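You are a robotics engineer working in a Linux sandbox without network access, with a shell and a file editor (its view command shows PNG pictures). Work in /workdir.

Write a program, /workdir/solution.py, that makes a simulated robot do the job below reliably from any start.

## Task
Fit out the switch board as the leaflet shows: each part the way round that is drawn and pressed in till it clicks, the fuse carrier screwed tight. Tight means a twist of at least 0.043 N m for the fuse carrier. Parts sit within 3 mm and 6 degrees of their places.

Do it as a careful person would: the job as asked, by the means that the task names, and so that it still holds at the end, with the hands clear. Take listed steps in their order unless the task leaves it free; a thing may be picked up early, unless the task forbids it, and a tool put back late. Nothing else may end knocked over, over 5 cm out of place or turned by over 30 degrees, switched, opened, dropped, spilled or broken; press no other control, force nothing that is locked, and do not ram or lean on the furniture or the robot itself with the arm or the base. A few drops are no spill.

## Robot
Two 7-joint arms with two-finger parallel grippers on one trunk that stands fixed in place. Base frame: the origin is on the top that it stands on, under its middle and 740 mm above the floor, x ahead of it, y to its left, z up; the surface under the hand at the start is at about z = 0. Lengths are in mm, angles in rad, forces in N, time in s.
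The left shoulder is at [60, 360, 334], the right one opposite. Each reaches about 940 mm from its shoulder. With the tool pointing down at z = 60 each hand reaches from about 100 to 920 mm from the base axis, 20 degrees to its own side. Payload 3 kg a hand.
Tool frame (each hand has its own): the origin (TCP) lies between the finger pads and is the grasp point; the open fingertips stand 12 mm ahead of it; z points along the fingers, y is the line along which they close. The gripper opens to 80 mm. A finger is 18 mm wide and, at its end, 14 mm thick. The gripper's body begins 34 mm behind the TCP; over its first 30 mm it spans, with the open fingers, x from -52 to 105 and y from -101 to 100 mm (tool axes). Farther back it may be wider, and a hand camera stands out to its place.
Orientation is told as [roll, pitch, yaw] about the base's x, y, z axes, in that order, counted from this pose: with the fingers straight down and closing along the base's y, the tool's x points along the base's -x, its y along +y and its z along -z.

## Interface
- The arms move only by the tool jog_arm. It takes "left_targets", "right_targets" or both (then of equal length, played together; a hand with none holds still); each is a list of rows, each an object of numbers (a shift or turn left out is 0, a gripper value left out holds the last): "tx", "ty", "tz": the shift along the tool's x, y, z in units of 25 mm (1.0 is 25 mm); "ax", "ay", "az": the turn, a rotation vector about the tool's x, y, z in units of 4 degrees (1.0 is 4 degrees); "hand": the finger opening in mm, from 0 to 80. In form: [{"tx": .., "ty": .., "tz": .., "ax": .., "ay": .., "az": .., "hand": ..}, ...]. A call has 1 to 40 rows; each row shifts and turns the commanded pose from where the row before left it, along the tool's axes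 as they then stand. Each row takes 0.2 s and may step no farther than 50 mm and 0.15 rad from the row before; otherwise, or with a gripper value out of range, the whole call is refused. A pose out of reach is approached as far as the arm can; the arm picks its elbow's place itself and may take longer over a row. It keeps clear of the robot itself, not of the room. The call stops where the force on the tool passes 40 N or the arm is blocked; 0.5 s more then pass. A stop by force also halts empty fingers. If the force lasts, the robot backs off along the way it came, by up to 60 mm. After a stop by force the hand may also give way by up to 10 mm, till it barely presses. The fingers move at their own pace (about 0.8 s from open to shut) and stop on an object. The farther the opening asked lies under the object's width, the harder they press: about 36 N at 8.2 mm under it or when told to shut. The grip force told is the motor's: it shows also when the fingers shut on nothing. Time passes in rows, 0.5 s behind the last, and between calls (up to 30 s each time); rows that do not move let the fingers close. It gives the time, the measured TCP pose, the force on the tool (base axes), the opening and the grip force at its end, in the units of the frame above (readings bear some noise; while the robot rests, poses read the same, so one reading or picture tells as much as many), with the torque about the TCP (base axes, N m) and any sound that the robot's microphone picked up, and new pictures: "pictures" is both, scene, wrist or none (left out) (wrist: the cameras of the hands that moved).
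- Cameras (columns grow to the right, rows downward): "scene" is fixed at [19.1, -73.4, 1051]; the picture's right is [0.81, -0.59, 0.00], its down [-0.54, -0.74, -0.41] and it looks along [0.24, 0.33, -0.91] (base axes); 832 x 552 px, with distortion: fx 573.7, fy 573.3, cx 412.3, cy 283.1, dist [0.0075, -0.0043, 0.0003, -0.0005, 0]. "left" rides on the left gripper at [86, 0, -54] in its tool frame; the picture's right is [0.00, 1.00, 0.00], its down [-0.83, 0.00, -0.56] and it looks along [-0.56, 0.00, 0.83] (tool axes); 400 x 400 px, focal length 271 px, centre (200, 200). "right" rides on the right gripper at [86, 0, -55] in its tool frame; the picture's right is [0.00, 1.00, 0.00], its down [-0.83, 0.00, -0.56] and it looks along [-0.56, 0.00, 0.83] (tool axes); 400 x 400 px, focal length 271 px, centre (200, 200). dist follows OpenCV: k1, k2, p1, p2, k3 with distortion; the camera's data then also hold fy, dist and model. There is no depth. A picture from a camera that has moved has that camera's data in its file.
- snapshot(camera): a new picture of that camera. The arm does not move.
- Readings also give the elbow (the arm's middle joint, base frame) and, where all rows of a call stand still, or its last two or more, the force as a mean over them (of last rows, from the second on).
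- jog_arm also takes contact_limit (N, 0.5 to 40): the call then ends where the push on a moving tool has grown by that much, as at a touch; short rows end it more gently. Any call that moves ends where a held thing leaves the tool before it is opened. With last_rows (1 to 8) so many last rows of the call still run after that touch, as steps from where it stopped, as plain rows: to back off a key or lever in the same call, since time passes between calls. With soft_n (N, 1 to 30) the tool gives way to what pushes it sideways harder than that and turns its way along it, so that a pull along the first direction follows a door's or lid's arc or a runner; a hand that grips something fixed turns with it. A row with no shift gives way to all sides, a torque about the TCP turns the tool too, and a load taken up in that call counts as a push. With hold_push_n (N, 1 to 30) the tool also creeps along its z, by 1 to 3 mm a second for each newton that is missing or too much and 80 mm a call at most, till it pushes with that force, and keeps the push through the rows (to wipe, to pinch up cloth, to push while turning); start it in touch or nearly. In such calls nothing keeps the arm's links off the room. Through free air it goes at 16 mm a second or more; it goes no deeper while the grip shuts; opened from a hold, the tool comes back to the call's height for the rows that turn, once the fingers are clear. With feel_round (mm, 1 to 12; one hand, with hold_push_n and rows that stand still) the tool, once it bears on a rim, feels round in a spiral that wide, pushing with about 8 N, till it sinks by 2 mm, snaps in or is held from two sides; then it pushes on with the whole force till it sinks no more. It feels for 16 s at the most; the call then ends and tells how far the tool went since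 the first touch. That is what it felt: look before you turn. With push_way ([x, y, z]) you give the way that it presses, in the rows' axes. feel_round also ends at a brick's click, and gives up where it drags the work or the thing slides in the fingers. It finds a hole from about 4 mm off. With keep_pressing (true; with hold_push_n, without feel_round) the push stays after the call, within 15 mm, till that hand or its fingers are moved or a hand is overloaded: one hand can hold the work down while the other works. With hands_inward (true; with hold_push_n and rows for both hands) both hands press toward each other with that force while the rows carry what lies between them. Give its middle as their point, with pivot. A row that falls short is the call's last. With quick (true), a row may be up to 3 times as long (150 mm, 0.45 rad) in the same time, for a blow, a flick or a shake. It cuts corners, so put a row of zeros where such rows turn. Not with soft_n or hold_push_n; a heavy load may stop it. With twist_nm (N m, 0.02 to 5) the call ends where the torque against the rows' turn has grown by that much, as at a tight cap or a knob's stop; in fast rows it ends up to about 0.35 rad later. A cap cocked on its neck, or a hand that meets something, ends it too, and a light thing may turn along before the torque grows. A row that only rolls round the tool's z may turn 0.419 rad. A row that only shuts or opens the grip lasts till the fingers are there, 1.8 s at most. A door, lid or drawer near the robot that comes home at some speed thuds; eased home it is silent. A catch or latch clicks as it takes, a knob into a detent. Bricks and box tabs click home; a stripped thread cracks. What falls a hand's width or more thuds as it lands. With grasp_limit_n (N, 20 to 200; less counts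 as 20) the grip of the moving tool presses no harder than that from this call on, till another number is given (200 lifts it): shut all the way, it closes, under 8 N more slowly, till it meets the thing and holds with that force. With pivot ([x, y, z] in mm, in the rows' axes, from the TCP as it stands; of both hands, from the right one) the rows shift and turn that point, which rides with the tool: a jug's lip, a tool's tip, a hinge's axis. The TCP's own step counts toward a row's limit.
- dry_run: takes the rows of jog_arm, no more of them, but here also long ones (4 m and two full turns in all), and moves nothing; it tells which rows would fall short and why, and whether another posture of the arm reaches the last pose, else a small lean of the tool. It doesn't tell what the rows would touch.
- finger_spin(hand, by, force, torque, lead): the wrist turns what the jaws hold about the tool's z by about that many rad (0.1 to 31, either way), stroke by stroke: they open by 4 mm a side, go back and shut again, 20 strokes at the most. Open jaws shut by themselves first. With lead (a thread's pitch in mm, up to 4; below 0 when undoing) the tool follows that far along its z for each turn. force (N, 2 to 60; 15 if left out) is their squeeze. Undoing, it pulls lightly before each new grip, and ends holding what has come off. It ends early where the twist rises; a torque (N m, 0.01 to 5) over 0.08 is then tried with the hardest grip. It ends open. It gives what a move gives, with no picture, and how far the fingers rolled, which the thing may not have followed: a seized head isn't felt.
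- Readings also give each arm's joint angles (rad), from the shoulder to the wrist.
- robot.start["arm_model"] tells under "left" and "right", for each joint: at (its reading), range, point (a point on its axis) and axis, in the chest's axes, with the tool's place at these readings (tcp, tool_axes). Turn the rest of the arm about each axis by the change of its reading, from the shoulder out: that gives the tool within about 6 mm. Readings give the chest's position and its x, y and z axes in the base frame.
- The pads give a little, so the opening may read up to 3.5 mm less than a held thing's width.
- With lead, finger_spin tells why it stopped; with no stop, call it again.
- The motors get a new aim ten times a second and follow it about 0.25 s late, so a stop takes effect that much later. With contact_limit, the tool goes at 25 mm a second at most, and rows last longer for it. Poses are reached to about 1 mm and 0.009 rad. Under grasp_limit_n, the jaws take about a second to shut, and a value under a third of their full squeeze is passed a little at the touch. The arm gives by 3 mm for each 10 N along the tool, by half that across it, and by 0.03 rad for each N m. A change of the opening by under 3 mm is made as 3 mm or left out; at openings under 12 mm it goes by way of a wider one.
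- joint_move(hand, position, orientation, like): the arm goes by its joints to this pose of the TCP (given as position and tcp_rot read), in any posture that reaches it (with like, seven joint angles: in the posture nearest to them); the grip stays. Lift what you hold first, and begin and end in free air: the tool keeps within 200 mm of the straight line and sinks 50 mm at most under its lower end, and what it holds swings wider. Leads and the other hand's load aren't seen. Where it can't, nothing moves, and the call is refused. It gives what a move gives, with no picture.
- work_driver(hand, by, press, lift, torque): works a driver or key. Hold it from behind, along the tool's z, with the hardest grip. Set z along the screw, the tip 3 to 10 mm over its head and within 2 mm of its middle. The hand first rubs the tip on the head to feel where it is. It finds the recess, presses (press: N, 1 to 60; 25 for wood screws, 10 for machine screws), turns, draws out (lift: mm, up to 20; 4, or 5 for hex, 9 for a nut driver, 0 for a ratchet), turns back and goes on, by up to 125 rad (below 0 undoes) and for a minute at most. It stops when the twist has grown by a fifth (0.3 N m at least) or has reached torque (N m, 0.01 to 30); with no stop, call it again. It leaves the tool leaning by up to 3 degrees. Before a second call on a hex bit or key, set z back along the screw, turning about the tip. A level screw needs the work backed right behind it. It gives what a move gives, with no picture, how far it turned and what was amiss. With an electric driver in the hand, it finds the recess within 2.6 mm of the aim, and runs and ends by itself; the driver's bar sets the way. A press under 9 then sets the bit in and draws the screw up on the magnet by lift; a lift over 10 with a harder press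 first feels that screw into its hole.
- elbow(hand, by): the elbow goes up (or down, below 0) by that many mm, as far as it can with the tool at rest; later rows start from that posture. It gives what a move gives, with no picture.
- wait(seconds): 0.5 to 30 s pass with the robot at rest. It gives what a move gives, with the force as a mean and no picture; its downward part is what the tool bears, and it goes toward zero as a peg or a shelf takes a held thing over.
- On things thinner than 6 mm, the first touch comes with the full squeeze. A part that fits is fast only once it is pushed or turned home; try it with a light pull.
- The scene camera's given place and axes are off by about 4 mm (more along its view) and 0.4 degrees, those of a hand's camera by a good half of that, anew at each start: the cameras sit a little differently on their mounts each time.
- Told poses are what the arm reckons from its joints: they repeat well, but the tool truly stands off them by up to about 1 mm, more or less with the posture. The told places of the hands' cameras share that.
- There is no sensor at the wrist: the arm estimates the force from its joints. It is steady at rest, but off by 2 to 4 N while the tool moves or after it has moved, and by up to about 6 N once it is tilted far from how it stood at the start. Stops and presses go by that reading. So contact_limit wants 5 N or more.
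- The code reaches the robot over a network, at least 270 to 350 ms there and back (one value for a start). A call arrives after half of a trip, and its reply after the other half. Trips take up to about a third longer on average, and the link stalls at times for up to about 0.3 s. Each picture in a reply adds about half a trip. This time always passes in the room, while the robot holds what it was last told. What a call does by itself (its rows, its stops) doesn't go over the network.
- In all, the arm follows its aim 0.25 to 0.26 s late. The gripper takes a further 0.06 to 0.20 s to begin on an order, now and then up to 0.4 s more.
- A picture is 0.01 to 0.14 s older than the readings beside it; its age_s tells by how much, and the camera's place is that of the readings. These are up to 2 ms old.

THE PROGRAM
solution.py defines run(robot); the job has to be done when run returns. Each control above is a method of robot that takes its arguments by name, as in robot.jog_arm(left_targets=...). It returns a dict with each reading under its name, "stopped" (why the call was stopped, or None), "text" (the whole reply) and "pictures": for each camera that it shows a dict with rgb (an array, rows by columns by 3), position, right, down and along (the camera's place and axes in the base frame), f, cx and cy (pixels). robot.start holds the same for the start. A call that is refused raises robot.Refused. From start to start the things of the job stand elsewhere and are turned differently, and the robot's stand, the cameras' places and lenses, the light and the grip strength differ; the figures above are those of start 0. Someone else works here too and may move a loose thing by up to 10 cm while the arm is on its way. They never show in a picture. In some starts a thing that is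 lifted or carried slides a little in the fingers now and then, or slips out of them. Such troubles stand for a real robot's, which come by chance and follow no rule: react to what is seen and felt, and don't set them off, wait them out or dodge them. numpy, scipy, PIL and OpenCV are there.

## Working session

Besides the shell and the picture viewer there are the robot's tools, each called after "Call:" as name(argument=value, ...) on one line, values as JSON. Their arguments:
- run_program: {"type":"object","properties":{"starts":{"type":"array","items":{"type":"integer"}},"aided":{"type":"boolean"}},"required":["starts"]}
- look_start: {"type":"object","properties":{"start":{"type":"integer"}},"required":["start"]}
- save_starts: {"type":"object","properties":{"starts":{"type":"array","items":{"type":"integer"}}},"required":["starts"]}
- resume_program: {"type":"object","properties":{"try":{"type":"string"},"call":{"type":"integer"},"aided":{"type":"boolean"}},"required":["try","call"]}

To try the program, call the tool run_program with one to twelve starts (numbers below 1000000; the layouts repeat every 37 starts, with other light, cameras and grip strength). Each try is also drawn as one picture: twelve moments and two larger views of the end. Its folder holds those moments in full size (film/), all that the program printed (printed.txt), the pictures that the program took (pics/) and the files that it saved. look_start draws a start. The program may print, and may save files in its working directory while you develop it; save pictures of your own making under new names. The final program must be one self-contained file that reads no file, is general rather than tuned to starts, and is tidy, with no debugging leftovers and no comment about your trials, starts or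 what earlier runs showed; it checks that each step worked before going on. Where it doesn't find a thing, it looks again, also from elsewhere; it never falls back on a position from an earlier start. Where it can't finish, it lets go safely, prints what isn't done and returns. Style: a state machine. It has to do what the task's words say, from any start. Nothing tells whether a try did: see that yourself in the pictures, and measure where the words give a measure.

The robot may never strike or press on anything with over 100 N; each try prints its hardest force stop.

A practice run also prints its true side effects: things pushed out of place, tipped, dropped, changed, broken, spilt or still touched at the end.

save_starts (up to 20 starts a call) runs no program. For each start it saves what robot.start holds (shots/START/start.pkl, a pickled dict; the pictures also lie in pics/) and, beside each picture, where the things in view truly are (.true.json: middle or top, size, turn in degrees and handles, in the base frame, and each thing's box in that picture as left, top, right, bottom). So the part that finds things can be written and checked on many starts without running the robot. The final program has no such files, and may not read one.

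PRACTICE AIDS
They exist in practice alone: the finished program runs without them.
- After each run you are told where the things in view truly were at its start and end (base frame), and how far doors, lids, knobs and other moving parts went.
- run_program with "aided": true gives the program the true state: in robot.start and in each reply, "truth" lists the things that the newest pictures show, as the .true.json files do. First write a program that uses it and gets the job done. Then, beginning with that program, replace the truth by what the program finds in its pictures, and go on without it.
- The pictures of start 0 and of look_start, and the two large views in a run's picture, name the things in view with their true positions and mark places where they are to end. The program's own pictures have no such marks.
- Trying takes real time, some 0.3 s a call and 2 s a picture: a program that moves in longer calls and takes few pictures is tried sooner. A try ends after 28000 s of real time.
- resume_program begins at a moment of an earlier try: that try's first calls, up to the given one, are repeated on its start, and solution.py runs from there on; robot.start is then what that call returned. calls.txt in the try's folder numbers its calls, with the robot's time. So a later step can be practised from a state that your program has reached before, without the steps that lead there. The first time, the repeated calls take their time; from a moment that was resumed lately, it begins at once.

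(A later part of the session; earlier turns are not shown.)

```bash
cd /workdir && cat src/25_room.py
```

```text
# ----------------------------------------------------------------------------
# What lies on the bench
# ----------------------------------------------------------------------------

class Obstacle:
    """A box with rounded edges."""

    def __init__(self, pose, half, rounding=0.0):
        self.pose, self.half, self.rounding = pose, np.asarray(half, float), rounding

    @classmethod
    def between(cls, low, high, rounding=0.0, pose=np.eye(4)):
        return cls(pose @ shift(*np.add(low, high) / 2), np.subtract(high, low) / 2, rounding)

    def distance(self, points):
        beyond = abs((points - self.pose[:3, 3]) @ self.pose[:3, :3]) - self.half
        return norm(np.maximum(beyond, 0)) + np.minimum(beyond.max(-1), 0) - self.rounding

    def hides(self, points, eye):
        """Whether it stands between the eye and each point."""
        start, half = apply(inv(self.pose), eye), self.half + 0.8 * self.rounding
        rays = (points - eye) @ self.pose[:3, :3] + 1e-9
        near, far = (-start - np.sign(rays) * half) / rays, (-start + np.sign(rays) * half) / rays
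        return np.maximum(near.max(-1), 0) < np.minimum(far.min(-1), 1)

    def corners(self):
        return apply(self.pose, np.array(list(itertools.product((-1, 1), repeat=3))) * self.half)


def robot_body(shoulders):
    """The camera mast and the arms' feet, with the berth that the robot gives them."""
    parts = [Obstacle.between((0, 0, -50), (0, 0, 20), 52), Obstacle.between((-80, -25, 85), (70, 25, 106), 2),
             Obstacle.between((-130, -20, 100), (15, 20, 1100), 14)]
    for x, y, _ in shoulders:
        parts += [Obstacle.between((x, y, -50), (x, y, 220), 101),
                  Obstacle.between((x - 150, y - 92, -50), (x + 25, y + 92, 22), 4),
                  Obstacle.between((x - 150, y - 70, 0), (x, y + 70, 130), 14)]
    return parts


def leaflet(foot, width=420.0):
    """An A3 sheet that leans back from the middle of its foot."""
    return Obstacle.between((0, -width / 2, -170), (300, width / 2, 0), pose=foot @ turn(Y, -63.5 * DEG))


class Thing:
    """One part of the job, and where it was seen last. It is sure once its face has been seen from near by."""

    def __init__(self, kind, pose):
        self.kind, self.shape, self.pose, self.sure = kind, SHAPES[kind], pose, False

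    @property
    def middle(self):
        return apply(self.pose, self.shape.middle)

    def obstacle(self):
        return Obstacle.between(self.shape.low, self.shape.high, pose=self.pose)

    def follow(self, views, least):
        """Refines its pose; tells whether the pictures show it there."""
        guess = rested(self.shape, self.pose, self.middle)
        pose, match = fit(self.shape, guess, views, ON_BENCH, reaches=(8, 6, 4, 3, 2, 1.5, 1.5))
        if self.kind in SMALL_PARTS:
            _, match, pose = max(examine(lookalikes(self.kind), pose, views).values(), key=lambda found: found.match)
            pose = nearest([pose @ spin for spin in spins(4)], guess)
        if match > least:
            self.pose = pose
        return match > least


Finding = collections.namedtuple("Finding", "score match pose")
ON_BENCH = (6, 6, 0.3, 0.002, 0.002, 0.2)
BIG_PARTS = ["back box", "grid plate", "board"]
MODULES = ["white switch"] * 4 + ["fan regulator", "socket", "red switch", "pilot lamp", "fuse holder", "charging port"]
SMALL_PARTS = MODULES + ["fuse carrier", "knob", "fuse stand"]
LOOKALIKES = [("white switch", "pilot lamp"), ("socket", "fan regulator"), ("red switch",), ("charging port",),
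              ("fuse holder",), ("knob",), ("fuse carrier",), ("fuse stand",)]
MODULE_RESTS = [np.eye(4), turn(Y, -86 * DEG), turn(X, 83 * DEG), turn(X, np.pi)]
WAYS_ROUND = {"socket": 4, "fan regulator": 4, "white switch": 2, "red switch": 2, "fuse holder": 2}
END_FOR_END = shift(z=15) @ turn(X, np.pi)
RESTS = {"knob": [np.eye(4)], "fuse stand": [np.eye(4)], "fuse carrier": [turn(Y, -np.pi / 2), turn(X, np.pi)]}


def lookalikes(kind):
    return next((group for group in LOOKALIKES if kind in group), ())


def rested(shape, rotation, place):
    """The pose of a shape, turned so, that lies on the bench with its middle over a place."""
    x, y, _ = apply(rotation, shape.middle)
    return shift(place[0] - x, place[1] - y, -apply(rotation, shape.corners)[:, 2].min()) @ rotation


def spins(count):
    return [turn(Z, 2 * np.pi * k / count) for k in range(count)]


def nearest(poses, other):
    """The pose that is turned most like another."""
    return min(poses, key=lambda pose: norm(twist(pose, other)[3:]))


def tell_apart(kinds, pose, views, surround=0.0):
    """For each of some parts with one outline: (score, quality, pose) of the way round that fits best."""
    guesses = [(kind, pose @ spin) for kind in kinds for spin in spins(WAYS_ROUND.get(kind, 1))]
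    scores, areas = rate_guesses([(SHAPES[kind], pose) for kind, pose in guesses], views, 0.6, surround)
    return {guesses[i][0]: (scores[i, 0], scores[i, 0] / areas[i], guesses[i][1]) for i in np.argsort(scores[:, 0])}


def examine(kinds, guess, views, surround=0.0):
    """For each of some parts with one outline: how its paints and its edges match, and its pose."""
    findings = {}
    for kind, (score, quality, pose) in tell_apart(kinds, guess, views, surround).items():
        shape, starts = SHAPES[kind], [pose] + [pose @ END_FOR_END] * (kind == "fuse carrier")
        pose, support = best_fit(shape, [rested(shape, start, apply(start, shape.middle)) for start in starts], views,
                                 ON_BENCH, reaches=(4, 3, 2, 1.5, 1.5))
        findings[kind] = Finding(score * (1 + support), min(1.25 * support, (support + quality) / 2), pose)
    return findings


def identify(place, views, span=15.0, groups=LOOKALIKES):
    """What may lie near a place: the best finding for each kind of part."""
    steps = np.arange(-span - 16, span + 17, 2.0)
    patch = np.stack(np.broadcast_arrays(place[0] + steps, place[1] + steps[:, None], 12.0), -1)
    seen = [view.tints_at(patch) for view in views]
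    area = {paint: 4 * max(((likeness(tint, paint) > np.maximum(likeness(tint, "table"), 0.3)) & clear).sum()
                           for tint, clear in seen) for paint in PAINTS}
    guesses = []
    for group in groups:
        shape = SHAPES[group[0]]
        if all(area[paint] > least for paint, least in shape.telltales.items()):
            for rest in RESTS.get(group[0], MODULE_RESTS):
                yaws = np.arange(0, 180 if abs(rest[2, 2]) > 0.9 else 360, 15) * DEG
                guesses += [(group, rested(shape, turn(Z, yaw) @ rest, place)) for yaw in yaws]
    if not guesses:
        return {}
    steps = np.arange(-span, span + 1, 2.0)
    offsets = np.array([(x, y, 0) for x in steps for y in steps])
    scores, areas = rate_guesses([(SHAPES[group[0]], pose) for group, pose in guesses], views, 1.8, 0.6, offsets)
    best, tried, results = scores.max(1), [], {}
    for i in np.argsort(-best):
        group, pose = guesses[i]
        if len(tried) == 4 or best[i] < 0.7 * best.max():
            break
        if best[i] < 0.15 * areas[i] or any(g == group and norm(twist(p, pose)[3:]) < 0.6 for g, p in tried):
            continue
        tried.append((group, pose))
        pose = shift(*offsets[scores[i].argmax()]) @ pose
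        pose, _ = fit(SHAPES[group[0]], pose, views, ON_BENCH, reaches=(4, 3, 2))
        for kind, found in examine(group, pose, views, 0.6).items():
            if found.score > results.get(kind, (0,))[0]:
                results[kind] = found
    return results


def best_of(results):
    return max(results, key=lambda kind: results[kind][0])


class Chart:
    """Pictures laid flat on a level plane over the bench."""

    CELL = 3.0
    XS, YS = np.arange(-30, 720, CELL), np.arange(-500, 960, CELL)

    def __init__(self, views, height, screens=()):
        self.points = np.stack(np.broadcast_arrays(self.XS[:, None], self.YS, height), -1)
        self.tints, self.seen = (np.array(layers) for layers in zip(*[view.tints_at(self.points) for view in views]))
        for view, seen in zip(views, self.seen):
            behind = view.eye + (self.points - view.eye) * view.eye[2] / (view.eye[2] - height)
            for screen in screens:
                seen[seen] = ~screen.hides(behind[seen], view.eye)
        self.known = self.seen.any(0)

    def like(self, paint):
        values = np.zeros(self.seen.shape, np.float32)
        values[self.seen] = likeness(self.tints[self.seen], paint)
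        return values

    def mean(self, values):
        return np.float32((values * self.seen).sum(0) / np.maximum(self.seen.sum(0), 1))

    def values_at(self, values, points):
        return sample(np.float32(values), (points[..., 1::-1] - (self.YS[0], self.XS[0])) / self.CELL)

    def bare(self):
        """Where any picture shows the bench."""
        table = self.like("table")
        shares = table / np.maximum(np.maximum(table, self.like("tan")), 0.4)
        return np.max([cv2.GaussianBlur(share, (0, 0), 0.8) for share in shares], 0) > 0.6

    def search(self, values, pattern, radius, yaws):
        """The best match of a turned pattern at each cell, from -1 to 1, and its turn."""
        steps = np.arange(-int(radius / self.CELL), int(radius / self.CELL) + 1) * self.CELL
        x, y = np.meshgrid(steps, steps, indexing="ij")
        scores = []
        for yaw in yaws:
            weights = np.float32(pattern(x * np.cos(yaw) + y * np.sin(yaw), y * np.cos(yaw) - x * np.sin(yaw)))
            weights /= 2 * np.where(weights > 0, weights[weights > 0].sum(), -weights[weights < 0].sum())
            scores.append(cv2.filter2D(np.float32(values), -1, weights, borderType=cv2.BORDER_CONSTANT))
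        return np.max(scores, 0), yaws[np.argmax(scores, 0)]

    def peaks(self, scores, least, apart):
        """Cells of the best scores, best first."""
        scores = scores.copy()
        while scores.max() > least:
            cell = np.unravel_index(scores.argmax(), scores.shape)
            yield cell
            scores[norm(self.points - self.points[cell]) < apart] = least


def beyond_plate(u, v):
    return np.maximum(abs(u) - PLATE_SIZE[0] / 2, abs(v) - PLATE_SIZE[1] / 2)


def locate(shape, chart, values, pattern, views, height):
    """The pose of the box, the plate or the board among the likely places in a chart, or None."""
    scores, yaws = chart.search(values, pattern, 135, np.arange(0, 180, 3) * DEG)
    found = []
    for cell in itertools.islice(chart.peaks(scores, 0.1, 15), 4):
        guess = shift(*chart.points[cell][:2], height) @ turn(Z, yaws[cell])
        near = [view for view in views if view.shows(apply(guess, shape.corners)).mean() > 0.2]
        if near:
            found += [fit(shape, guess @ turn(Z, half), near, ON_BENCH) for half in (0, np.pi)]
    pose, support = max(found, key=lambda result: result[1], default=(None, 0))
    return pose if support > 0.43 else None


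def find_box(views):
    """Finds the box by the shaded walls inside its rim."""
    chart = Chart(views, BOX_HEIGHT)
    brightness, red, blue = np.moveaxis(chart.tints, -1, 0)
    shaded = (chart.seen & (brightness < -0.6) & (red - blue > 0.15)).any(0)

    def rim(u, v):
        beyond = beyond_plate(u, v)
        return 1.0 * ((beyond < -WALL) & (beyond > -WALL - 9)) - ((beyond > 3 - WALL) & (beyond < -1))

    return locate(SHAPES["back box"], chart, (2.0 * shaded - 1) * chart.known, rim, views, 0)


def find_plate(shape, views, height):
    """Finds the plate, loose or on the box, by its grey face at this height."""
    chart, top = Chart(views, height), DECK * (height == DECK)

    def face(u, v):
        beyond = beyond_plate(u, v)
        slots = (abs(abs(v) - ROW) < BODY_LENGTH / 2) & (abs(u) < 3 * PITCH)
        return np.where(beyond < 0, ~slots, -1.0 * (beyond < 10))

    grey = (chart.tints[..., 0] > -0.1) & (chart.tints[..., 1] - chart.tints[..., 2] < -0.28)
    pose = locate(shape, chart, chart.mean(2.0 * grey - 1), face, views, height - top)
    return None if pose is None else arrow_way(raised(pose, top), views) @ shift(z=-top)


def arrow_way(pose, views):
    """The plate's pose, turned if need be so that its y runs the way of the arrow: the head is the wider end."""
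    x, y = np.meshgrid(np.arange(-10, 10.1, 0.5), np.arange(-8, 8.1, 0.5))
    points = np.stack([x, y, np.full_like(x, PRINT / 2)], -1)
    arrow = 1.0 * (SHAPES["grid plate"].colour_at(points.reshape(-1, 3)) == "red").reshape(x.shape)
    vote = 0.0
    for view in views:
        tint, seen = view.tints_at(apply(pose, points))
        vote += seen.all() * (tint[..., 1] * (arrow - arrow[::-1])).sum() / gap(view.camera, pose) ** 3
    return pose if vote >= 0 else pose @ turn(Z, np.pi)


class Room:
    """What stands where, and how far the board is fitted out."""

    def __init__(self, shoulders, camera):
        self.body = robot_body(shoulders)
        self.walls = [Obstacle.between((725, -2000, 0), (2000, 2000, 2000)), Obstacle(shift(*camera), (0, 0, 0), 90),
                      Obstacle.between((-2000, -2000, 0), (2000, -610, 2000))]
        self.leaflets = [leaflet(shift(440), 3000)]
        self.neighbour = Obstacle.between((0, -600, 0), (725, 2000, 115))
        self.edge = self.base = None
        self.things, self.clutter = [], []
        self.done = 0

    @property
    def steps(self):
        """The leaflet's steps that are still to do."""
        return STEPS[self.done:]

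    def obstacles(self, ignore=()):
        return (self.body + self.walls + self.leaflets + [self.neighbour] + self.clutter
                + [thing.obstacle() for thing in self.things if thing not in ignore])

    def chart_furniture(self, views):
        """Finds the leaflets and the edge to the neighbouring bench."""
        chart = Chart(views, 0.0, self.body + [thing.obstacle() for thing in self.things])
        bare = chart.bare()
        shares = bare.sum(0) / np.maximum(chart.known.sum(0), 1)
        ends = chart.YS[(shares < 0.12) & (chart.known.sum(0) > 60) & (chart.YS > 300)]
        self.edge = edge = ends[0] if len(ends) else chart.YS[-1]
        self.neighbour = Obstacle.between((0, edge + 85, 0), (725, 2000, 115))
        self.leaflets = [leaflet(shift(430, edge + 1100), 2000)]

        def foot(u, v):
            before, beside = (u < 0) & (u > -15), (u > 0) & (u < 70) & (abs(v) < 240)
            return np.where(abs(v) < 210, ((u > 0) & (u < 50)) - 1.0 * before, -0.7 * beside)

        chart.known[:, chart.YS > edge - 10] = False
        scores, yaws = chart.search(chart.known * (1 - 2.0 * bare), foot, 240, np.arange(-8, 8.1, 1) * DEG)
        seen = cv2.blur(np.float32(chart.known), (int(420 / chart.CELL), 3), borderType=cv2.BORDER_CONSTANT)
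        scores *= (abs(chart.points[..., 0] - 500) < 110) * (chart.points[..., 1] < edge) / np.maximum(seen, 0.3) ** 0.5
        offsets = np.arange(-450, 451, chart.CELL)
        band = np.stack(np.broadcast_arrays(np.arange(8, 40, chart.CELL)[:, None], offsets, 0.0), -1)
        for cell in chart.peaks(scores, 0.36, 400):
            line = shift(*chart.points[cell]) @ turn(Z, yaws[cell])
            covered = chart.values_at(chart.known * (1 - 4.0 * bare), apply(line, band)).mean(0)
            fits = np.convolve(covered, np.ones(int(420 / chart.CELL)), "same") - abs(offsets) / 200
            self.leaflets.append(leaflet(line @ shift(y=offsets[fits.argmax()])))

    def screens(self):
        """What may hide a small part from a camera."""
        return self.body + self.leaflets + [thing.obstacle() for thing in self.things if thing.kind in BIG_PARTS]

    def in_sight(self, place, views, count):
        """The nearest of the pictures that show a place and its surroundings."""
        ring = place + 22 * np.array([X, -X, Y, -Y, 0.5 * Z])
        ranked = []
        for view in views:
            free = view.shows(ring) & ~np.any([screen.hides(ring, view.eye) for screen in self.screens()], 0)
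            if free[-1] and free.sum() >= 3:
                ranked.append((norm(view.eye - place) + 150 * (~free).sum(), view))
        return [view for _, view in sorted(ranked, key=lambda pair: pair[0])[:count]]

    def past_screens(self, view, thing):
        """A picture without the big things that hide some of a small one."""
        corners = thing.obstacle().corners()
        return view.behind(*[other.obstacle().corners() for other in self.things if other.kind in BIG_PARTS
                             and other is not thing and other.obstacle().hides(corners, view.eye).sum() > 1
                             and thing.kind in SMALL_PARTS])

    def read_face(self, thing, view):
        """Settles a part's kind and way round by its face; a lookalike that bore that name takes the other."""
        if thing.kind in MODULES:
            loose = [thing.kind] + [step.kind for step in self.steps]
            results = tell_apart([kind for kind in lookalikes(thing.kind) if kind in loose], thing.pose, [view])
            kind = best_of(results)
            twins = [other for other in self.things if other.kind == kind != thing.kind and not other.sure]
            for other in twins[:1]:
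                other.kind, other.shape = thing.kind, thing.shape
            thing.kind, thing.shape, thing.pose, thing.sure = kind, SHAPES[kind], results[kind][2], True

    def plausible(self, results):
        """Those findings that match well enough and lie in nothing else."""
        return {kind: found for kind, found in results.items() if found.match > 0.4 and all(
            screen.distance(Thing(kind, found.pose).middle) + screen.rounding / 4 > 3 for screen in self.screens())}

    def near(self, place):
        """The things that may have been moved from, or to, a place; all of them if none is given."""
        return [thing for thing in self.things if place is None or thing.obstacle().distance(place) < 120]

    def find_big_parts(self, views, held, place=None):
        """Follows the box and the plate, or the board that they make, and looks for them afresh where that fails."""
        joined = self.base is not None and self.base.kind == "board"
        for kind in ["board"] if joined else BIG_PARTS[:2]:
            thing = next((thing for thing in self.things + held if thing.kind == kind), None)
            if thing is not None:
                good = [view for view in views if view.shows(apply(thing.pose, thing.shape.corners)).mean() > 0.5]
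                if thing not in self.near(place) or not good or thing.follow(good, 0.5):
                    continue
            if kind == "back box":
                pose = find_box(views)
            else:
                pose = find_plate(*(thing.shape, views, DECK) if joined else (SHAPES[kind], views, PLATE_THICK + RIM))
            if pose is not None and thing is None:
                self.things.append(Thing(kind, pose))
            elif pose is not None:
                thing.pose = nearest([pose @ spin for spin in spins(2)], thing.pose)
        self.base = next((thing for thing in self.things + held if thing.kind in ("back box", "board")), None)

    def find_small_parts(self, views, held, place=None):
        """Drops the parts that are gone from their places and looks for all that are missing."""
        for thing in self.near(place):
            good = [view for view in self.in_sight(thing.middle, views, 3) if norm(view.eye - thing.middle) < 400]
            if thing.kind in SMALL_PARTS and good and not thing.follow(good, 0.33):
                self.things.remove(thing)
        known = collections.Counter(each.kind for each in self.things + held + STEPS[:self.done])
        return self.chart_parts(views, list((collections.Counter(SMALL_PARTS) - known).elements()))

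    def chart_parts(self, views, kinds):
        """Adds those of the wanted small parts that the pictures show; gives the boxes round all else."""
        chart = Chart(views, 10.0, self.screens())
        x, y = chart.points[..., 0], chart.points[..., 1]
        taken = chart.known & ~chart.bare() & (y < self.edge - 5) & (x > 20) & (x < 670)
        for thing in self.things:
            taken &= thing.obstacle().distance(chart.points) > 8
        blobs = cv2.GaussianBlur(np.float32(taken), (0, 0), 2.5) - 0.6 * cv2.GaussianBlur(np.float32(taken), (0, 0), 9)
        sightings = []
        for cell in chart.peaks(blobs, 0.12, 34):
            near = self.in_sight(chart.points[cell], views, 3)
            results = self.plausible(identify(chart.points[cell], near)) if near else {}
            if results:
                kind = best_of(results)
                sightings.append((results[kind].score, Thing(kind, results[kind].pose).middle, results))
        places, distinct = [thing.middle for thing in self.things], []
        for _, middle, results in sorted(sightings, key=lambda sighting: -sighting[0]):
            if all(norm(middle - place) > 28 for place in places):
                places.append(middle)
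                distinct.append(results)
        values = np.array([[results[kind].score * results[kind].match ** 2 if kind in results else 0 for kind in kinds]
                           for results in distinct]).reshape(len(distinct), len(kinds))
        for i, j in zip(*linear_sum_assignment(values, maximize=True)):
            if values[i, j] > 0:
                self.things.append(Thing(kinds[j], distinct[i][kinds[j]].pose))
                taken &= self.things[-1].obstacle().distance(chart.points) > 12
                self.clutter = [box for box in self.clutter if box.distance(self.things[-1].middle) > 10]
        count, labels = cv2.connectedComponents(cv2.morphologyEx(np.uint8(taken), cv2.MORPH_OPEN, np.ones((3, 3))))
        boxes = [cv2.minAreaRect(np.float32(chart.points[labels == label][:, :2])) for label in range(1, count)]
        return [Obstacle(shift(*middle) @ turn(Z, angle * DEG), (*np.add(size, 4) / 2, 22))
                for middle, size, angle in boxes]
```

```bash
cd /workdir && cat src/50_job.py
```

```text
# ----------------------------------------------------------------------------
# The job
# ----------------------------------------------------------------------------

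State = enum.Enum("State", "RISE SURVEY CHOOSE FETCH HAND_OVER SET_DOWN INSERT PRESS SCREW VERIFY "
                           "RECOVER LOOK_AROUND FINISH END")

TOURS = {"right": [(360, -230, 0), (360, 0, 0), (240, -10, 180), (330, -200, 180)],
         "left": [(360, 210, 0), (360, 440, 0), (360, 670, 0), (330, 700, 180), (370, 480, 180), (350, 240, 180),
                  (240, 130, 180)]}
PUSH = 29.0
IN_SEAT = (1, 1, 2, 0.01, 0.01, 0.01)
PATIENCE, CHORES = 14, 14


class Job:
    """The state machine. Each state is a method that gives the next state."""

    def __init__(self, robot):
        readings = dict(robot.start)
        chest = frame(*readings["chest axes"], readings["chest position"])
        arms = {name: Kinematics(readings["arm_model"][name], chest) for name in TOURS}
        self.room = Room([arm.shoulder for arm in arms.values()], readings["pictures"]["scene"]["position"])
        self.hands = [Hand(name, arm, robot, readings, self.room) for name, arm in arms.items()]
        for hand, partner in zip(self.hands, self.hands[::-1]):
            hand.partner = partner
        self.planner = Planner(self.room, self.hands)
        self.way = self.seat = self.purpose = self.worker = self.setback = self.rest = None
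        self.setbacks = self.chores = self.surveys = 0
        self.put_in = self.caught = False
        self.pushes, self.turned = 0, 0.0

    def work(self):
        state = State.RISE
        while state is not State.END:
            try:
                state = getattr(self, state.name.lower())()
            except Exception as error:
                print(f"{state.name}: {error}")
                self.setbacks += 1
                self.setback = error if isinstance(error, Setback) else Setback(error)
                state = State.END if state is State.FINISH else State.RECOVER

    @property
    def step(self):
        return self.room.steps[0]

    @property
    def holder(self):
        return next((hand for hand in self.hands if hand.load is not None), None)

    @property
    def held(self):
        return [hand.load for hand in self.hands if hand.load is not None]

    def go(self, hand, posture, pose):
        """Takes a hand to a pose, with the other arm out of its way."""
        self.worker = hand
        hand.partner.park()
        hand.travel(posture, pose)

    # Finding things

    def rise(self):
        for hand in self.hands:
            hand.slide(raised(hand.pose, 100), 40)
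        return State.SURVEY

    def survey(self):
        views = []
        for hand in self.hands:
            own = []
            for x, y, heading in TOURS[hand.name]:
                poses = np.array([shift(x + dx, y, 245 + dz) @ turn(Z, (heading + 50 * self.surveys + yaw) * DEG) @ DOWN
                                  for dx, dz in ((0, 0), (-40, 0), (40, 0), (0, 50)) for yaw in (0, -25, 25)])
                costs, postures = hand.reach(poses[:, None], hand.balls(), wanted=20)
                best = (costs + np.arange(len(poses)) / 4).argmin()
                own += self.look_from(costs[best], hand, postures[best], poses[best])
            if hand.bench is None:
                calibrate(hand, own)
            views += own
        self.room.find_big_parts(views, self.held)
        if not self.surveys:
            self.room.chart_furniture(views)
        others = self.room.find_small_parts(views, self.held)
        if not self.surveys:
            self.room.clutter = others
        self.surveys += 1
        return State.CHOOSE

    def look_around(self):
        views, place = [], self.setback.place * (1, 1, 0)
        for yaw in (0, 120, 240):
            side = turn(Z, (yaw + 50 * self.setbacks) * DEG)[:3, 0]
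            views += self.look_from(*self.planner.viewpoint(place, side))
        if views:
            self.room.find_big_parts(views, self.held, place)
            self.room.find_small_parts(views, self.held, place)
        return State.CHOOSE

    def look_from(self, cost, hand, posture, pose):
        """The picture from a pose, in a list that is empty if there is no way there."""
        try:
            if np.isfinite(cost):
                self.go(hand, posture, pose)
                return [hand.behind_load(hand.look())]
        except Setback as setback:
            if setback.place is not None:
                raise
        return []

    # Deciding

    def choose(self):
        room = self.room
        if not room.steps:
            return State.FINISH
        if room.base is None:
            raise Missing("the back box is not in sight")
        if self.holder:
            return self.purpose
        if self.put_in:
            return State.VERIFY
        parts = [thing for thing in room.things if thing.kind == self.step.kind]
        if not parts:
            raise Missing(f"no {self.step.kind} is in sight")
        self.way = room.done < 2 and self.chores < CHORES - 5 and self.planner.preparation() or self.planner.next_way(parts)
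        if not self.way or self.chores > CHORES:
            raise Setback(f"neither hand can bring the {self.step.kind} to its seat", parts[0].middle)
        return State.FETCH

    # Handling

    def fetch(self):
        _, thing, hand, grip, width, posture, purpose, _, _ = self.way
        kind, planned = thing.kind, thing.pose @ inv(grip)
        self.go(hand, posture, approach(planned)[0])
        hand.set_fingers(min(width + SPARE, OPEN))
        hand.snags.append(posture)
        for distance in (HOVER / 3, 0.0):
            view = self.room.past_screens(hand.look(), thing)
            if not thing.follow([view], 0.42 if distance else 0.3):
                raise Setback(f"the {kind} is not where it was", thing.middle)
            if thing.pose[2, 2] > 0.9 and thing.pose[:3, 2] @ unit(view.eye - thing.middle) > 0.6:
                self.room.read_face(thing, view)
            goal = thing.pose @ inv(grip)
            if thing.kind != kind or gap(goal, planned) > 6 or norm(twist(goal, planned)[3:]) > 0.15:
                hand.snags.pop()
                hand.slide(approach(planned)[0])
                return State.CHOOSE
            hand.ease(goal @ shift(z=-distance), f"the {kind}")
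        hand.close_on(thing, width, width / 2 if purpose is State.SET_DOWN else 4.0)
        hand.snags.pop()
        self.room.things.remove(thing)
        self.rest, self.purpose = thing.pose, purpose
        hand.slide(approach(goal)[0])
        hand.check_load()
        return State.CHOOSE

    def hand_over(self):
        giver, taker, thing = self.holder, self.holder.partner, self.holder.load
        taking, width = taking_grip(thing.kind, giver.grip)
        cost, giving, posture, pose = self.planner.meeting(giver, thing.kind, giver.grip, taking)
        if not np.isfinite(cost):
            self.purpose = State.SET_DOWN
            raise Setback("the hands have no room to meet")
        self.go(giver, giving, pose @ inv(giver.grip))
        giver.measure_grip(giver.look())
        thing.pose = giver.pose @ giver.grip
        self.worker = taker
        taker.set_fingers(min(width + 18, OPEN))
        taker.travel(posture, approach(thing.pose @ inv(taking))[0])
        for distance in (HOVER / 3, 0.0):
            giver.check_load()
            thing.pose, _ = fit(thing.shape, thing.pose, [taker.look()], (2, 1, 2, 0.01, 0.06, 0.01), giver.pose,
                                backdrop=None)
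            taker.ease(thing.pose @ inv(taking) @ shift(z=-distance), f"the {thing.kind}")
        taker.close_on(thing, width)
        giver.let_go(22)
        giver.withdraw(HOVER)
        taker.check_load()
        taker.measure_grip(taker.look())
        self.rest = np.eye(4)
        fits = abs(taker.grip[1, 1]) > 0.9 or thing.kind == "fuse carrier"
        self.purpose = State.INSERT if fits and thing.kind == self.step.kind else State.SET_DOWN
        return State.CHOOSE

    def set_down(self):
        hand, thing = self.holder, self.holder.load
        poses, later = self.planner.destinations(thing, self.rest, self.way.spare)
        costs, postures = self.planner.grasp_costs(hand, thing, poses, [hand.grip] * len(poses), hand.opening)
        if not np.isfinite(costs + later).any():
            self.way = self.way._replace(spare=())
            raise Setback(f"there is no room to set the {thing.kind} down")
        best = (costs + later).argmin()
        self.go(hand, postures[best], approach(poses[best] @ inv(hand.grip))[0])
        goal = poses[best] @ inv(hand.grip)
        if thing.kind in SMALL_PARTS and hand.measure_grip(hand.look()):
            goal = raised(goal, -apply(goal @ hand.grip, thing.shape.corners)[:, 2].min())
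        hand.feel_to(goal @ shift(z=-3), 4.0)
        hand.check_load()
        if gap(hand.pose, goal) > 9:
            raise Setback(f"something lies where the {thing.kind} was to go", poses[best][:3, 3])
        hand.lower(6)
        self.room.things.append(hand.let_go())
        thing.pose = rested(thing.shape, poses[best], thing.middle)
        hand.withdraw(HOVER)
        self.chores += 1
        return State.CHOOSE

    # Fitting

    def aim(self, height):
        """The tool's pose that holds the part this high over its seat."""
        return self.room.base.pose @ self.seat @ shift(z=height) @ inv(self.worker.grip)

    def height(self):
        return twist(self.aim(0) @ self.worker.grip, self.worker.pose @ self.worker.grip)[2]

    def insert(self):
        hand, step, base = self.holder, self.step, self.room.base
        cost, posture, self.seat = self.planner.seating(hand, step, hand.grip)
        if not np.isfinite(cost):
            return State.SET_DOWN
        self.worker = hand
        planned = self.aim(HOVER)
        self.go(hand, posture, planned)
        hand.snags.append(posture)
        for height in (step.depth + 15, step.depth + 2):
            view = hand.look()
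            if not hand.measure_grip(view):
                self.purpose = State.SET_DOWN
                raise Setback(f"the {step.kind} sits badly in the fingers")
            hidden = step.kind == "grid plate" and gap(view.tool, planned) > 20
            if not hidden and not base.follow([hand.behind_load(view)], 0.5):
                raise Setback("the board is not where it was", base.middle)
            if hand.load.kind != step.kind or norm(twist(self.aim(HOVER), planned)[3:]) > 0.5:
                self.purpose = State.INSERT if hand.load.kind == step.kind else State.SET_DOWN
                hand.snags.pop()
                hand.slide(planned)
                return State.CHOOSE
            hand.ease(self.aim(height), "the seat")
        hand.snags.pop()
        hand.settle(self.aim(height))
        hand.sounds = ""
        self.enter(hand, step)
        if step.kind != "fuse carrier":
            hand.press(PUSH)
            print("   pressed", twist(hand.pose, self.aim(0)), hand.sounds)
        part = hand.let_go(8)
        self.put_in, self.pushes, self.turned = True, 0, 0.0
        if step.kind == "fuse carrier":
            return State.SCREW
        if step.kind == "grid plate":
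            base.kind, base.shape, self.seat = "board", board([step]), step.seats[0]
            base.pose = rested(base.shape, turn(Z, np.arctan2(part.pose[1, 0], part.pose[0, 0])), part.middle)
        hand.withdraw(HOVER)
        self.caught = hand.snapped
        return State.VERIFY

    def enter(self, hand, step):
        """Lowers the part into its seat, feeling round for the opening if it stands on the rim."""
        entered = 5.0 if step.kind == "fuse carrier" else step.depth - 4.5
        hand.slide(self.aim(0), 3.0, contact_limit=TOUCH + 1)
        print("   entered", twist(hand.pose, self.aim(0)))
        if self.height() > entered:
            hand.press(10, steps=int((self.height() - entered) / 3) + 3)
            print("   nudged", twist(hand.pose, self.aim(0)))
        if self.height() > entered:
            hand.jog([{}] * 3, hold_push_n=10.0, feel_round=3.5)
            print("   felt", twist(hand.pose, self.aim(0)))
        hand.check_load()
        if self.height() > entered:
            hand.withdraw(HOVER - self.height())
            raise Setback(f"the {step.kind} did not enter its seat")

    def press(self):
        """Pushes a part home with the fingertips."""
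        hand, kind = self.worker, self.step.kind
        top = SHAPES[kind].bulk[:, 2].max() if kind in SMALL_PARTS else 0.0
        aside = -12.0 if "switch" in kind else 0.0
        goal = hand.upright(apply(self.room.base.pose @ self.seat, (0, aside, top + FINGERTIP)))
        hand.set_fingers(14 if kind == "fan regulator" else 0)
        hand.ease(raised(goal, self.step.depth + 4), f"the {kind}")
        hand.sounds = ""
        hand.slide(raised(goal, -3), 3.0, contact_limit=TOUCH)
        hand.press(PUSH + 3)
        print("   pressed again", hand.pose[2, 3] - goal[2, 3], hand.sounds)
        self.pushes, flush = self.pushes + 1, hand.pose[2, 3] < goal[2, 3] + 1
        hand.withdraw(HOVER)
        self.caught = hand.snapped or flush and self.pushes > 2
        return State.VERIFY

    def screw(self):
        """Turns the carrier down its thread till it meets the twist twice running."""
        hand = self.worker
        hand.set_fingers(CAP + 9)
        hand.ease(hand.upright(apply(self.room.base.pose @ self.seat, (0, 0, 18))), "the fuse carrier")
        rises = 0
        for _ in range(5):
            angle, risen = hand.spin(7.0)
            print("   spun", angle, risen, hand.pose[2, 3])
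            self.turned, rises = self.turned + angle, rises + 1 if risen else 0
            if rises == 2 or not angle + risen:
                break
        self.caught = rises == 2 and self.turned > np.pi
        if rises and not self.caught:
            hand.spin(-self.turned - 1)
            self.turned = 0.0
        hand.set_fingers(CAP + 12)
        hand.withdraw(HOVER)
        return State.VERIFY

    def hover(self):
        """Brings an empty hand over the seat, unless one is there."""
        above = raised(self.room.base.pose @ self.seat, HOVER)
        if gap(self.worker.pose @ shift(z=FINGERTIP), above) > 30:
            options = [(hand, grip, *self.planner.seating(hand, self.step, grip))
                       for hand in self.hands for grip in front_grips(self.step.kind)[0]]
            hand, grip, cost, posture, seat = min(options, key=lambda option: option[2])
            if not np.isfinite(cost):
                raise Setback(f"neither hand reaches the {self.step.kind} in its seat")
            self.go(hand, posture, raised(self.room.base.pose @ seat, HOVER) @ inv(grip))
        return self.worker

    def verify(self):
        """A part is fitted once it has clicked or is tight, and a picture shows it in its seat."""
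        room, kind, hand = self.room, self.step.kind, self.hover()
        view = hand.look()
        if not room.base.follow([view], 0.45):
            raise Setback("the board is not where it was", room.base.middle)
        seat = room.base.pose @ self.seat
        pose, support = best_fit(SHAPES[kind], [raised(seat, height) for height in (0, 4, 8)], [view], IN_SEAT, seat,
                                 backdrop=None)
        print("   seen", support, twist(seat, pose), self.caught)
        if support < (0.2 if self.caught else 0.4):
            self.put_in = False
            raise Setback(f"the {kind} is not in its seat", seat[:3, 3])
        if not self.caught:
            self.setbacks += 1
            return State.FINISH if self.setbacks > PATIENCE else State.SCREW if kind == "fuse carrier" else State.PRESS
        if kind == "grid plate":
            room.base.pose = arrow_way(seat, [view]) @ shift(z=-DECK)
        room.done += 1
        room.base.shape = board(STEPS[:room.done])
        self.put_in = self.caught = False
        self.setbacks = self.chores = 0
        return State.CHOOSE

    # Trouble

    def recover(self):
        if self.setbacks > PATIENCE:
            return State.FINISH
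        hand = self.worker
        if hand is not None:
            _, free, lowest = hand.headroom(hand.joints[None])
            if free[0] < 10 or lowest[0] < 45:
                hand.withdraw(50)
        if isinstance(self.setback, Missing) or self.setbacks % 5 == 0 and not self.holder:
            return State.SURVEY
        return State.CHOOSE if self.setback.place is None else State.LOOK_AROUND

    def finish(self):
        for step in self.room.steps:
            print(f"Not done: the {step.kind} is not fitted.")
        if self.holder:
            hand = self.holder
            try:
                self.set_down()
            except Setback:
                hand.lower(hand.pose[2, 3])
                hand.set_fingers(min(hand.opening + 10, OPEN))
                hand.load = None
                hand.withdraw(HOVER)
        for hand in self.hands:
            hand.park()
        return State.END


def run(robot):
    Job(robot).work()
```

```bash
cd /workdir && cat src/35_motion.py
```

```text
def clearance(centres, radii, obstacles, floor=0.0):
    """The least free space round each set of balls."""
    free = centres[..., 2] - radii - floor
    low, high = centres.reshape(-1, 3).min(0), centres.reshape(-1, 3).max(0)
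    for obstacle in obstacles:
        if obstacle.distance((low + high) / 2) < norm(high - low) / 2 + radii.max() + 40:
            free = np.minimum(free, obstacle.distance(centres) - radii)
    return free.min(-1)


def ball_clearance(centres, radii, others, other_radii):
    squares = ((centres ** 2).sum(-1)[..., None] + (others ** 2).sum(-1)[..., None, :]
               - 2 * centres @ others.swapaxes(-1, -2))
    return (np.sqrt(np.maximum(squares, 0)) - radii[:, None] - other_radii).min((-1, -2))


def placed(poses, balls):
    return balls[:, :3] @ poses[..., :3, :3].swapaxes(-1, -2) + poses[..., None, :3, 3]


# ----------------------------------------------------------------------------
# Moving a hand
# ----------------------------------------------------------------------------

class Setback(Exception):
    """A step did not work; the state machine looks again, round a place if one is given, and plans anew."""

    def __init__(self, message, place=None):
        super().__init__(message)
        self.place = place


class Missing(Setback):
    """A part is nowhere to be seen; the whole bench is searched again."""


TOUCH = 7.0
TWIST, LEAD = 0.06, 1.0
IN_FINGERS = (3, 0.4, 3, 0.01, 0.12, 0.01)


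def rows_for(step, stride):
    """The rows of jog_arm that make a straight shift and an even turn."""
    count = min(int(max(norm(step[:3]) / stride, norm(step[3:]) / 0.1)) + 1, 40)
    shifts = Rotation.from_rotvec(-np.outer(np.arange(count), step[3:]) / count).apply(step[:3] / count)
    return [dict(zip(("tx", "ty", "tz", "ax", "ay", "az"), np.r_[s / 25, step[3:] / count / (4 * DEG)].tolist()))
            for s in shifts]


class Hand:
    """One arm with its gripper and camera."""

    OWN_BALLS = 5

    def __init__(self, name, arm, robot, readings, room):
        self.name, self.arm, self.robot, self.readings, self.room = name, arm, robot, readings, room
        self.side = np.sign(arm.shoulder[1])
        self.partner = None
        self.mount, self.bench = np.eye(4), None
        self.load, self.grip, self.width = None, None, 0.0
        self.sounds, self.snags, self.chance = "", [], np.random.default_rng(0)
        self.parked = self.home(55 * DEG, 330, 450, 0.4) if self.side > 0 else self.home(-12 * DEG, 310, 450)

    def home(self, bearing, radius, height, shoulder=None):
        """An easy posture with the fingers down, if asked with the first joint near a given angle."""
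        pose = shift(*self.arm.shoulder[:2], height) @ turn(Z, bearing) @ shift(radius) @ DOWN
        postures = self.arm.postures(pose[None])[0]
        costs = self.arm.strain(postures)
        return postures[np.nanargmin(costs if shoulder is None else costs + 2 * abs(postures[:, 0] - shoulder))]

    def reading(self, key):
        return np.array(self.readings[f"{self.name}_{key}"], float)

    @property
    def pose(self):
        pose = shift(*self.reading("position"))
        pose[:3, :3] = Rotation.from_euler("xyz", self.reading("tcp_rot")).as_matrix()
        return pose @ DOWN

    @property
    def joints(self):
        return self.reading("joint angles")

    @property
    def opening(self):
        return float(self.reading("gripper_width"))

    def balls(self):
        balls = hand_balls(self.opening)
        return balls if self.load is None else np.vstack([balls, load_balls(self.load.shape, self.grip)])

    def call(self, control, **arguments):
        reply = getattr(self.robot, control)(**arguments)
        self.readings.update(reply)
        self.sounds += str(reply.get("heard", ""))
        return reply

    # Planning

    def body_clearance(self, joints, balls, obstacles, partner_joints):
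        """Free space round the arm's links, and between this arm, its own shoulder and the other arm."""
        arm, other, own = self.arm, self.partner.arm, self.OWN_BALLS
        links = arm.balls(joints)
        hand = placed(arm.tool_poses(joints), balls)
        other_hand = np.array([(0, y, -60, 50) for y in (-65, 0, 65)] + [(75, 0, -62, 38), (0, 0, -150, 65), (0, 0, 0, 35)])
        others = np.vstack([other.balls(partner_joints[None])[0],
                            placed(other.tool_poses(partner_joints[None])[0], other_hand)])
        other_radii = np.r_[other.ball_radius, other_hand[:, 3]]
        return np.min([clearance(links[:, own:], arm.ball_radius[own:], obstacles),
                       ball_clearance(hand, balls[:, 3], links[:, :own], arm.ball_radius[:own]) - 8,
                       ball_clearance(np.hstack([links, hand]), np.r_[arm.ball_radius, balls[:, 3]],
                                      others, other_radii) - 18], 0)

    def reach(self, paths, balls, ignore=(), wanted=8.0):
        """Cost and first posture for each short path of tool poses; inf where it can't be done."""
        paths, obstacles = np.asarray(paths), self.room.obstacles(ignore)
        costs, postures = np.full(len(paths), np.inf), np.zeros((len(paths), 7))
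        if not len(paths):
            return costs, postures
        free = clearance(placed(paths, balls), balls[:, 3], obstacles, floor=-wanted).min(1)
        free[(placed(paths, balls)[..., 2] - balls[:, 3]).min((1, 2)) < 0] = -1
        chosen = np.flatnonzero(free > 0)
        if not len(chosen):
            return costs, postures
        every = self.arm.postures(paths[chosen, 0])
        strain = self.arm.strain(every) + sum(3.0 * (abs(every - snag).max(-1) < 0.35) for snag in self.snags)
        family = (3 * np.arange(4)[:, None] + np.sign(np.round(self.arm.SWINGS / 0.7))).ravel()
        best = np.array([np.where(family == f, strain, np.inf).argmin(1) for f in np.unique(family)]).T
        row, column = np.nonzero(np.isfinite(np.take_along_axis(strain, best, 1)))
        path, first, cost = chosen[row], every[row, best[row, column]], strain[row, best[row, column]]
        joints = first
        for k in range(paths.shape[1]):
            if k and len(path):
                joints = self.arm.follow(joints, paths[path, k])
                cost = np.maximum(cost, self.arm.strain(joints))
            path, first, joints, cost = (a[np.isfinite(cost)] for a in (path, first, joints, cost))
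            if len(path) and k in (0, paths.shape[1] - 1):
                spare = self.body_clearance(joints, balls, obstacles, self.partner.parked)
                cost = cost + np.where(spare > 0, np.maximum(0, 1 - spare / 25) / 2, np.inf)
        cost = cost + 2 * np.maximum(0, 1 - free[path] / wanted) + 0.08 * abs(first - self.joints).max(1)
        for i in np.argsort(-cost):
            costs[path[i]], postures[path[i]] = cost[i], first[i]
        return costs, postures

    def headroom(self, joints):
        """For rows of joint angles: the tool's places, the free space round the arm and the hand's height."""
        poses, balls = self.arm.tool_poses(joints), self.balls()
        obstacles = self.room.obstacles() + [Obstacle(sheet.pose, sheet.half, 15) for sheet in self.room.leaflets]
        centres = placed(poses, balls)
        free = np.minimum(clearance(centres, balls[:, 3], obstacles),
                          self.body_clearance(joints, balls, obstacles, self.partner.joints))
        return poses[:, :3, 3], free, (centres[..., 2] - balls[:, 3]).min(1)

    def leg_is_free(self, start, end):
        """Whether a straight move in joint space keeps clear, high and near the straight line."""
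        share = np.linspace(0, 1, int(abs(end - start).max() / 0.06) + 3)[:, None]
        places, free, lowest = self.headroom(start + (end - start) * share)
        covered = share[:, 0] * abs(end - start).max()
        needed = np.minimum(min(free[0], 8.0) - 3 + 40 * covered, min(free[-1], 8.0) - 3 + 40 * covered[::-1])
        line = places[0] + (places[-1] - places[0]) * share
        return ((free >= np.minimum(needed, 24)).all() and lowest.min() > min(lowest[0], lowest[-1], 75) - 8
                and norm(places - line).max() < 150 and places[:, 2].min() > min(places[0, 2], places[-1, 2]) - 35)

    def waypoints(self, joints):
        """Postures above, behind and outside this one, by which a way may lead."""
        pose = self.arm.tool_poses(joints[None])[0]
        outward = pose[:3, 3] - self.arm.shoulder
        bearing = np.arctan2(outward[1], outward[0])
        level = shift(*(np.clip(norm(outward[:2]), 380, 480) * unit(outward[:2]) - outward[:2]))
        poses = np.array([raised(pose, 70), raised(pose @ shift(z=-90), 70), raised(level @ pose, 60),
                          raised(level @ pose, 190)])
        every = self.arm.postures(poses)
        cost = self.arm.strain(every) + np.nan_to_num(norm(every - joints))
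        points = [q[c.argmin()] for q, c in zip(every, cost) if np.isfinite(c.min())]
        wrist = np.clip(joints[6], self.arm.low[6] + 0.2, self.arm.high[6] - 0.2)
        homes = [np.r_[self.home(bearing, 400, height)[:6], wrist] for height in (220, 340)]
        return points + homes + [self.between(points[-1], homes[-1])] * bool(points)

    def between(self, start, end):
        """The posture midway between two, with the tool brought midway between their poses."""
        poses, middle = self.arm.tool_poses(np.array([start, end])), (start + end) / 2
        joints = self.arm.follow(middle[None], moved(poses[0], twist(*poses) / 2)[None])
        return joints[0] if np.isfinite(self.arm.strain(joints)[0]) else middle

    def scattered(self, postures, count):
        """Postures in the open, drawn round and between the given ones."""
        pairs = self.chance.choice(postures, (20 * count + 1, 2))
        joints = pairs[:, 0] + (pairs[:, 1] - pairs[:, 0]) * self.chance.random((len(pairs), 1))
        joints = np.clip(joints + self.chance.normal(0, 0.2, joints.shape), self.arm.low + 0.15, self.arm.high - 0.15)
        places, free, lowest = self.headroom(joints)
        pointing_down = self.arm.tool_poses(joints)[:, 2, 2] < -0.4
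        return joints[(free > 40) & (lowest > 110) & (places[:, 0] < 510) & pointing_down][:count]

    def shortest_way(self, nodes):
        """The postures that lead from the first node to the second, or None."""
        trails, done = [(0.0, [0])], set()
        while trails:
            trails.sort(key=lambda trail: -trail[0] - abs(nodes[trail[1][-1]] - nodes[1]).max())
            length, trail = trails.pop()
            last = trail[-1]
            if last in done or (last and not self.leg_is_free(nodes[trail[-2]], nodes[last])):
                continue
            if last == 1:
                return [nodes[i] for i in trail[1:]]
            done.add(last)
            trails += [(length + 0.4 + abs(node - nodes[last]).max(), trail + [i])
                       for i, node in enumerate(nodes) if i not in done]
        return None

    def route(self, goal):
        start = self.joints
        if self.leg_is_free(start, goal):
            return [goal]
        stops = np.array([self.between(start, goal), self.home(0, 400, 380), *self.waypoints(start), *self.waypoints(goal)])
        _, free, lowest = self.headroom(stops)
        stops = list(stops[(free > 20) & (lowest > 75)])
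        for count in (0, 25, 50):
            way = self.shortest_way([start, goal, *stops, *self.scattered([start, goal, *stops], count)])
            if way is not None:
                return way
        raise Setback(f"the {self.name} arm has no free way")

    # Moving

    def travel(self, goal, pose=None):
        """Goes through free air to a posture, whose tool pose may be given exactly."""
        self.snags.append(goal)
        for joints in self.route(goal):
            self.swing(joints, pose if joints is goal else None)
        self.snags.pop()

    def swing(self, joints, pose=None, halvings=2):
        """One straight leg in joint space, in shorter pieces if the robot refuses it whole."""
        aim = self.arm.tool_poses(joints[None])[0] if pose is None else pose
        angles = Rotation.from_matrix((aim @ DOWN)[:3, :3]).as_euler("xyz")
        try:
            reply = self.call("joint_move", hand=self.name, position=aim[:3, 3].tolist(), orientation=angles.tolist(),
                              like=joints.tolist())
        except self.robot.Refused as refusal:
            if not halvings:
                self.relax()
                raise Setback(f"the {self.name} arm refused a move: {refusal}")
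            self.swing((self.joints + joints) / 2, None, halvings - 1)
            return self.swing(joints, pose, halvings - 1)
        self.check_load()
        if reply["stopped"]:
            raise Setback(f"the {self.name} arm was stopped: {reply['stopped']}", self.pose[:3, 3])

    def relax(self):
        """Brings the joints away from their ends."""
        joints = np.clip(self.joints, self.arm.low + 0.08, self.arm.high - 0.08)
        if abs(joints - self.joints).max() > 0.05:
            self.slide(self.arm.tool_poses(joints[None])[0], contact_limit=TOUCH)

    def park(self):
        if abs(self.parked - self.joints).max() > 0.2:
            self.travel(self.parked)

    def jog(self, rows, **options):
        return self.call("jog_arm", **{f"{self.name}_targets": rows}, **options)

    def slide(self, goal, stride=15.0, **options):
        """A short straight move; tells whether it got there."""
        self.jog(rows_for(twist(self.pose, goal), stride), **options)
        return gap(self.pose, goal) < 3.5

    def feel_to(self, goal, stride):
        """Moves till the hand is there or has been stopped twice by a touch; tells whether it got there."""
        return any(self.slide(goal, stride, contact_limit=TOUCH) for _ in range(2))

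    def ease(self, goal, toward):
        """A short straight move that must touch nothing."""
        arrived = self.feel_to(goal, 5.0)
        self.check_load()
        if not arrived:
            raise Setback(f"the {self.name} hand touched something on its way to {toward}", goal[:3, 3])

    def settle(self, goal):
        """Takes up what a move has left over."""
        for _ in range(2):
            if gap(self.pose, goal) > 0.7:
                self.slide(goal)

    def lower(self, most):
        """Sinks till the load stands on something."""
        self.slide(raised(self.pose, -most), max(1.5, most / 30), contact_limit=5)

    def upright(self, point):
        """The pose at a point with the fingers straight down, turned as they are now."""
        closing = unit(self.pose[:3, 1] * (1, 1, 0))
        return frame(np.cross(closing, -Z), closing, -Z, point)

    def withdraw(self, distance):
        self.slide(self.pose @ shift(z=-distance))

    def press(self, limit, steps=16):
        """Pushes along the fingers, step by step, till something snaps in or the limit is reached, and eases off."""
        aim, force = self.pose, np.zeros(3)
        for _ in range(steps):
            if self.snapped or -force[2] > limit or norm(force) > 34:
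                break
            step = np.r_[np.clip(0.1 * force[:2], -0.6, 0.6), 3.0 if -force[2] < 15 else 1.5, 0, 0, 0]
            stopped = self.jog(rows_for(step, 5.0))["stopped"]
            aim, force = self.pose if stopped else moved(aim, step), self.reading("force") @ self.pose[:3, :3]
        self.jog(rows_for(twist(aim, self.pose), 5.0))

    def spin(self, angle):
        """Screws what lies between the fingers; tells how far it went and whether the twist rose to its measure."""
        reply = self.call("finger_spin", hand=self.name, by=angle, force=15.0, torque=TWIST,
                          lead=float(np.sign(angle)) * LEAD)
        return abs(reply["fingers rolled"]), "twist" in str(reply["stopped"])

    @property
    def snapped(self):
        return "snap" in self.sounds or "click" in self.sounds

    def set_fingers(self, opening, **options):
        if abs(opening - self.opening) > 1:
            self.jog([{"hand": float(opening)}], **options)

    # Holding

    def close_on(self, thing, width, slack=4.0):
        """Shuts the fingers and takes the thing as the load if they stop at its width."""
        self.set_fingers(0)
        if not -slack < self.opening - width < 2.5:
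            found = self.opening
            self.set_fingers(min(max(found, width) + 10, OPEN))
            raise Setback(f"the fingers met {found:.0f} mm where the {thing.kind} has {width:.0f}")
        self.load, self.grip, self.width = thing, inv(self.pose) @ thing.pose, self.opening
        span = apply(self.grip, thing.shape.corners)[:, 1]
        self.grip[1, 3] -= (span.min() + span.max()) / 2 * (thing.kind not in ("back box", "board"))

    def check_load(self):
        if self.load is not None and self.opening < self.width - 8:
            thing, self.load = self.load, None
            raise Setback(f"the {thing.kind} slipped out of the fingers", self.pose[:3, 3])

    def let_go(self, spare=10.0):
        self.set_fingers(min(self.opening + spare, OPEN))
        thing, self.load = self.load, None
        thing.pose = self.pose @ self.grip
        return thing

    # Looking

    def look(self):
        return View(self, self.robot.snapshot(camera=self.name)["pictures"][self.name]).behind_fingers()

    def measure_grip(self, view):
        """Finds how the load has shifted in the fingers and, if its face is in sight, which way round it is."""
        load = self.load

        def fitted(x, z, tilt):
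            guess = view.tool @ shift(x, 0, z) @ turn(Y, tilt * DEG) @ self.grip
            return fit(load.shape, guess, [view], IN_FINGERS, view.tool, backdrop=None)

        pose, support = fitted(0, 0, 0)
        if support < 0.55:
            slips = itertools.product((0, -4, 4), (0, -5, 5, 10), (0, -8, 8, -17, 17))
            pose, support = max((fitted(*slip) for slip in slips),
                                key=lambda result: result[1] - 0.3 * norm(twist(result[0], pose)[3:]))
        if support < 0.35:
            return False
        load.pose = pose
        if self.grip[2, 2] < -0.7:
            self.room.read_face(load, view)
        self.grip = inv(view.tool) @ load.pose
        return True

    def behind_load(self, view):
        if self.load is None:
            return view
        return view.behind(*[apply(view.tool @ self.grip, points) for points, _ in self.load.shape.solids])
```

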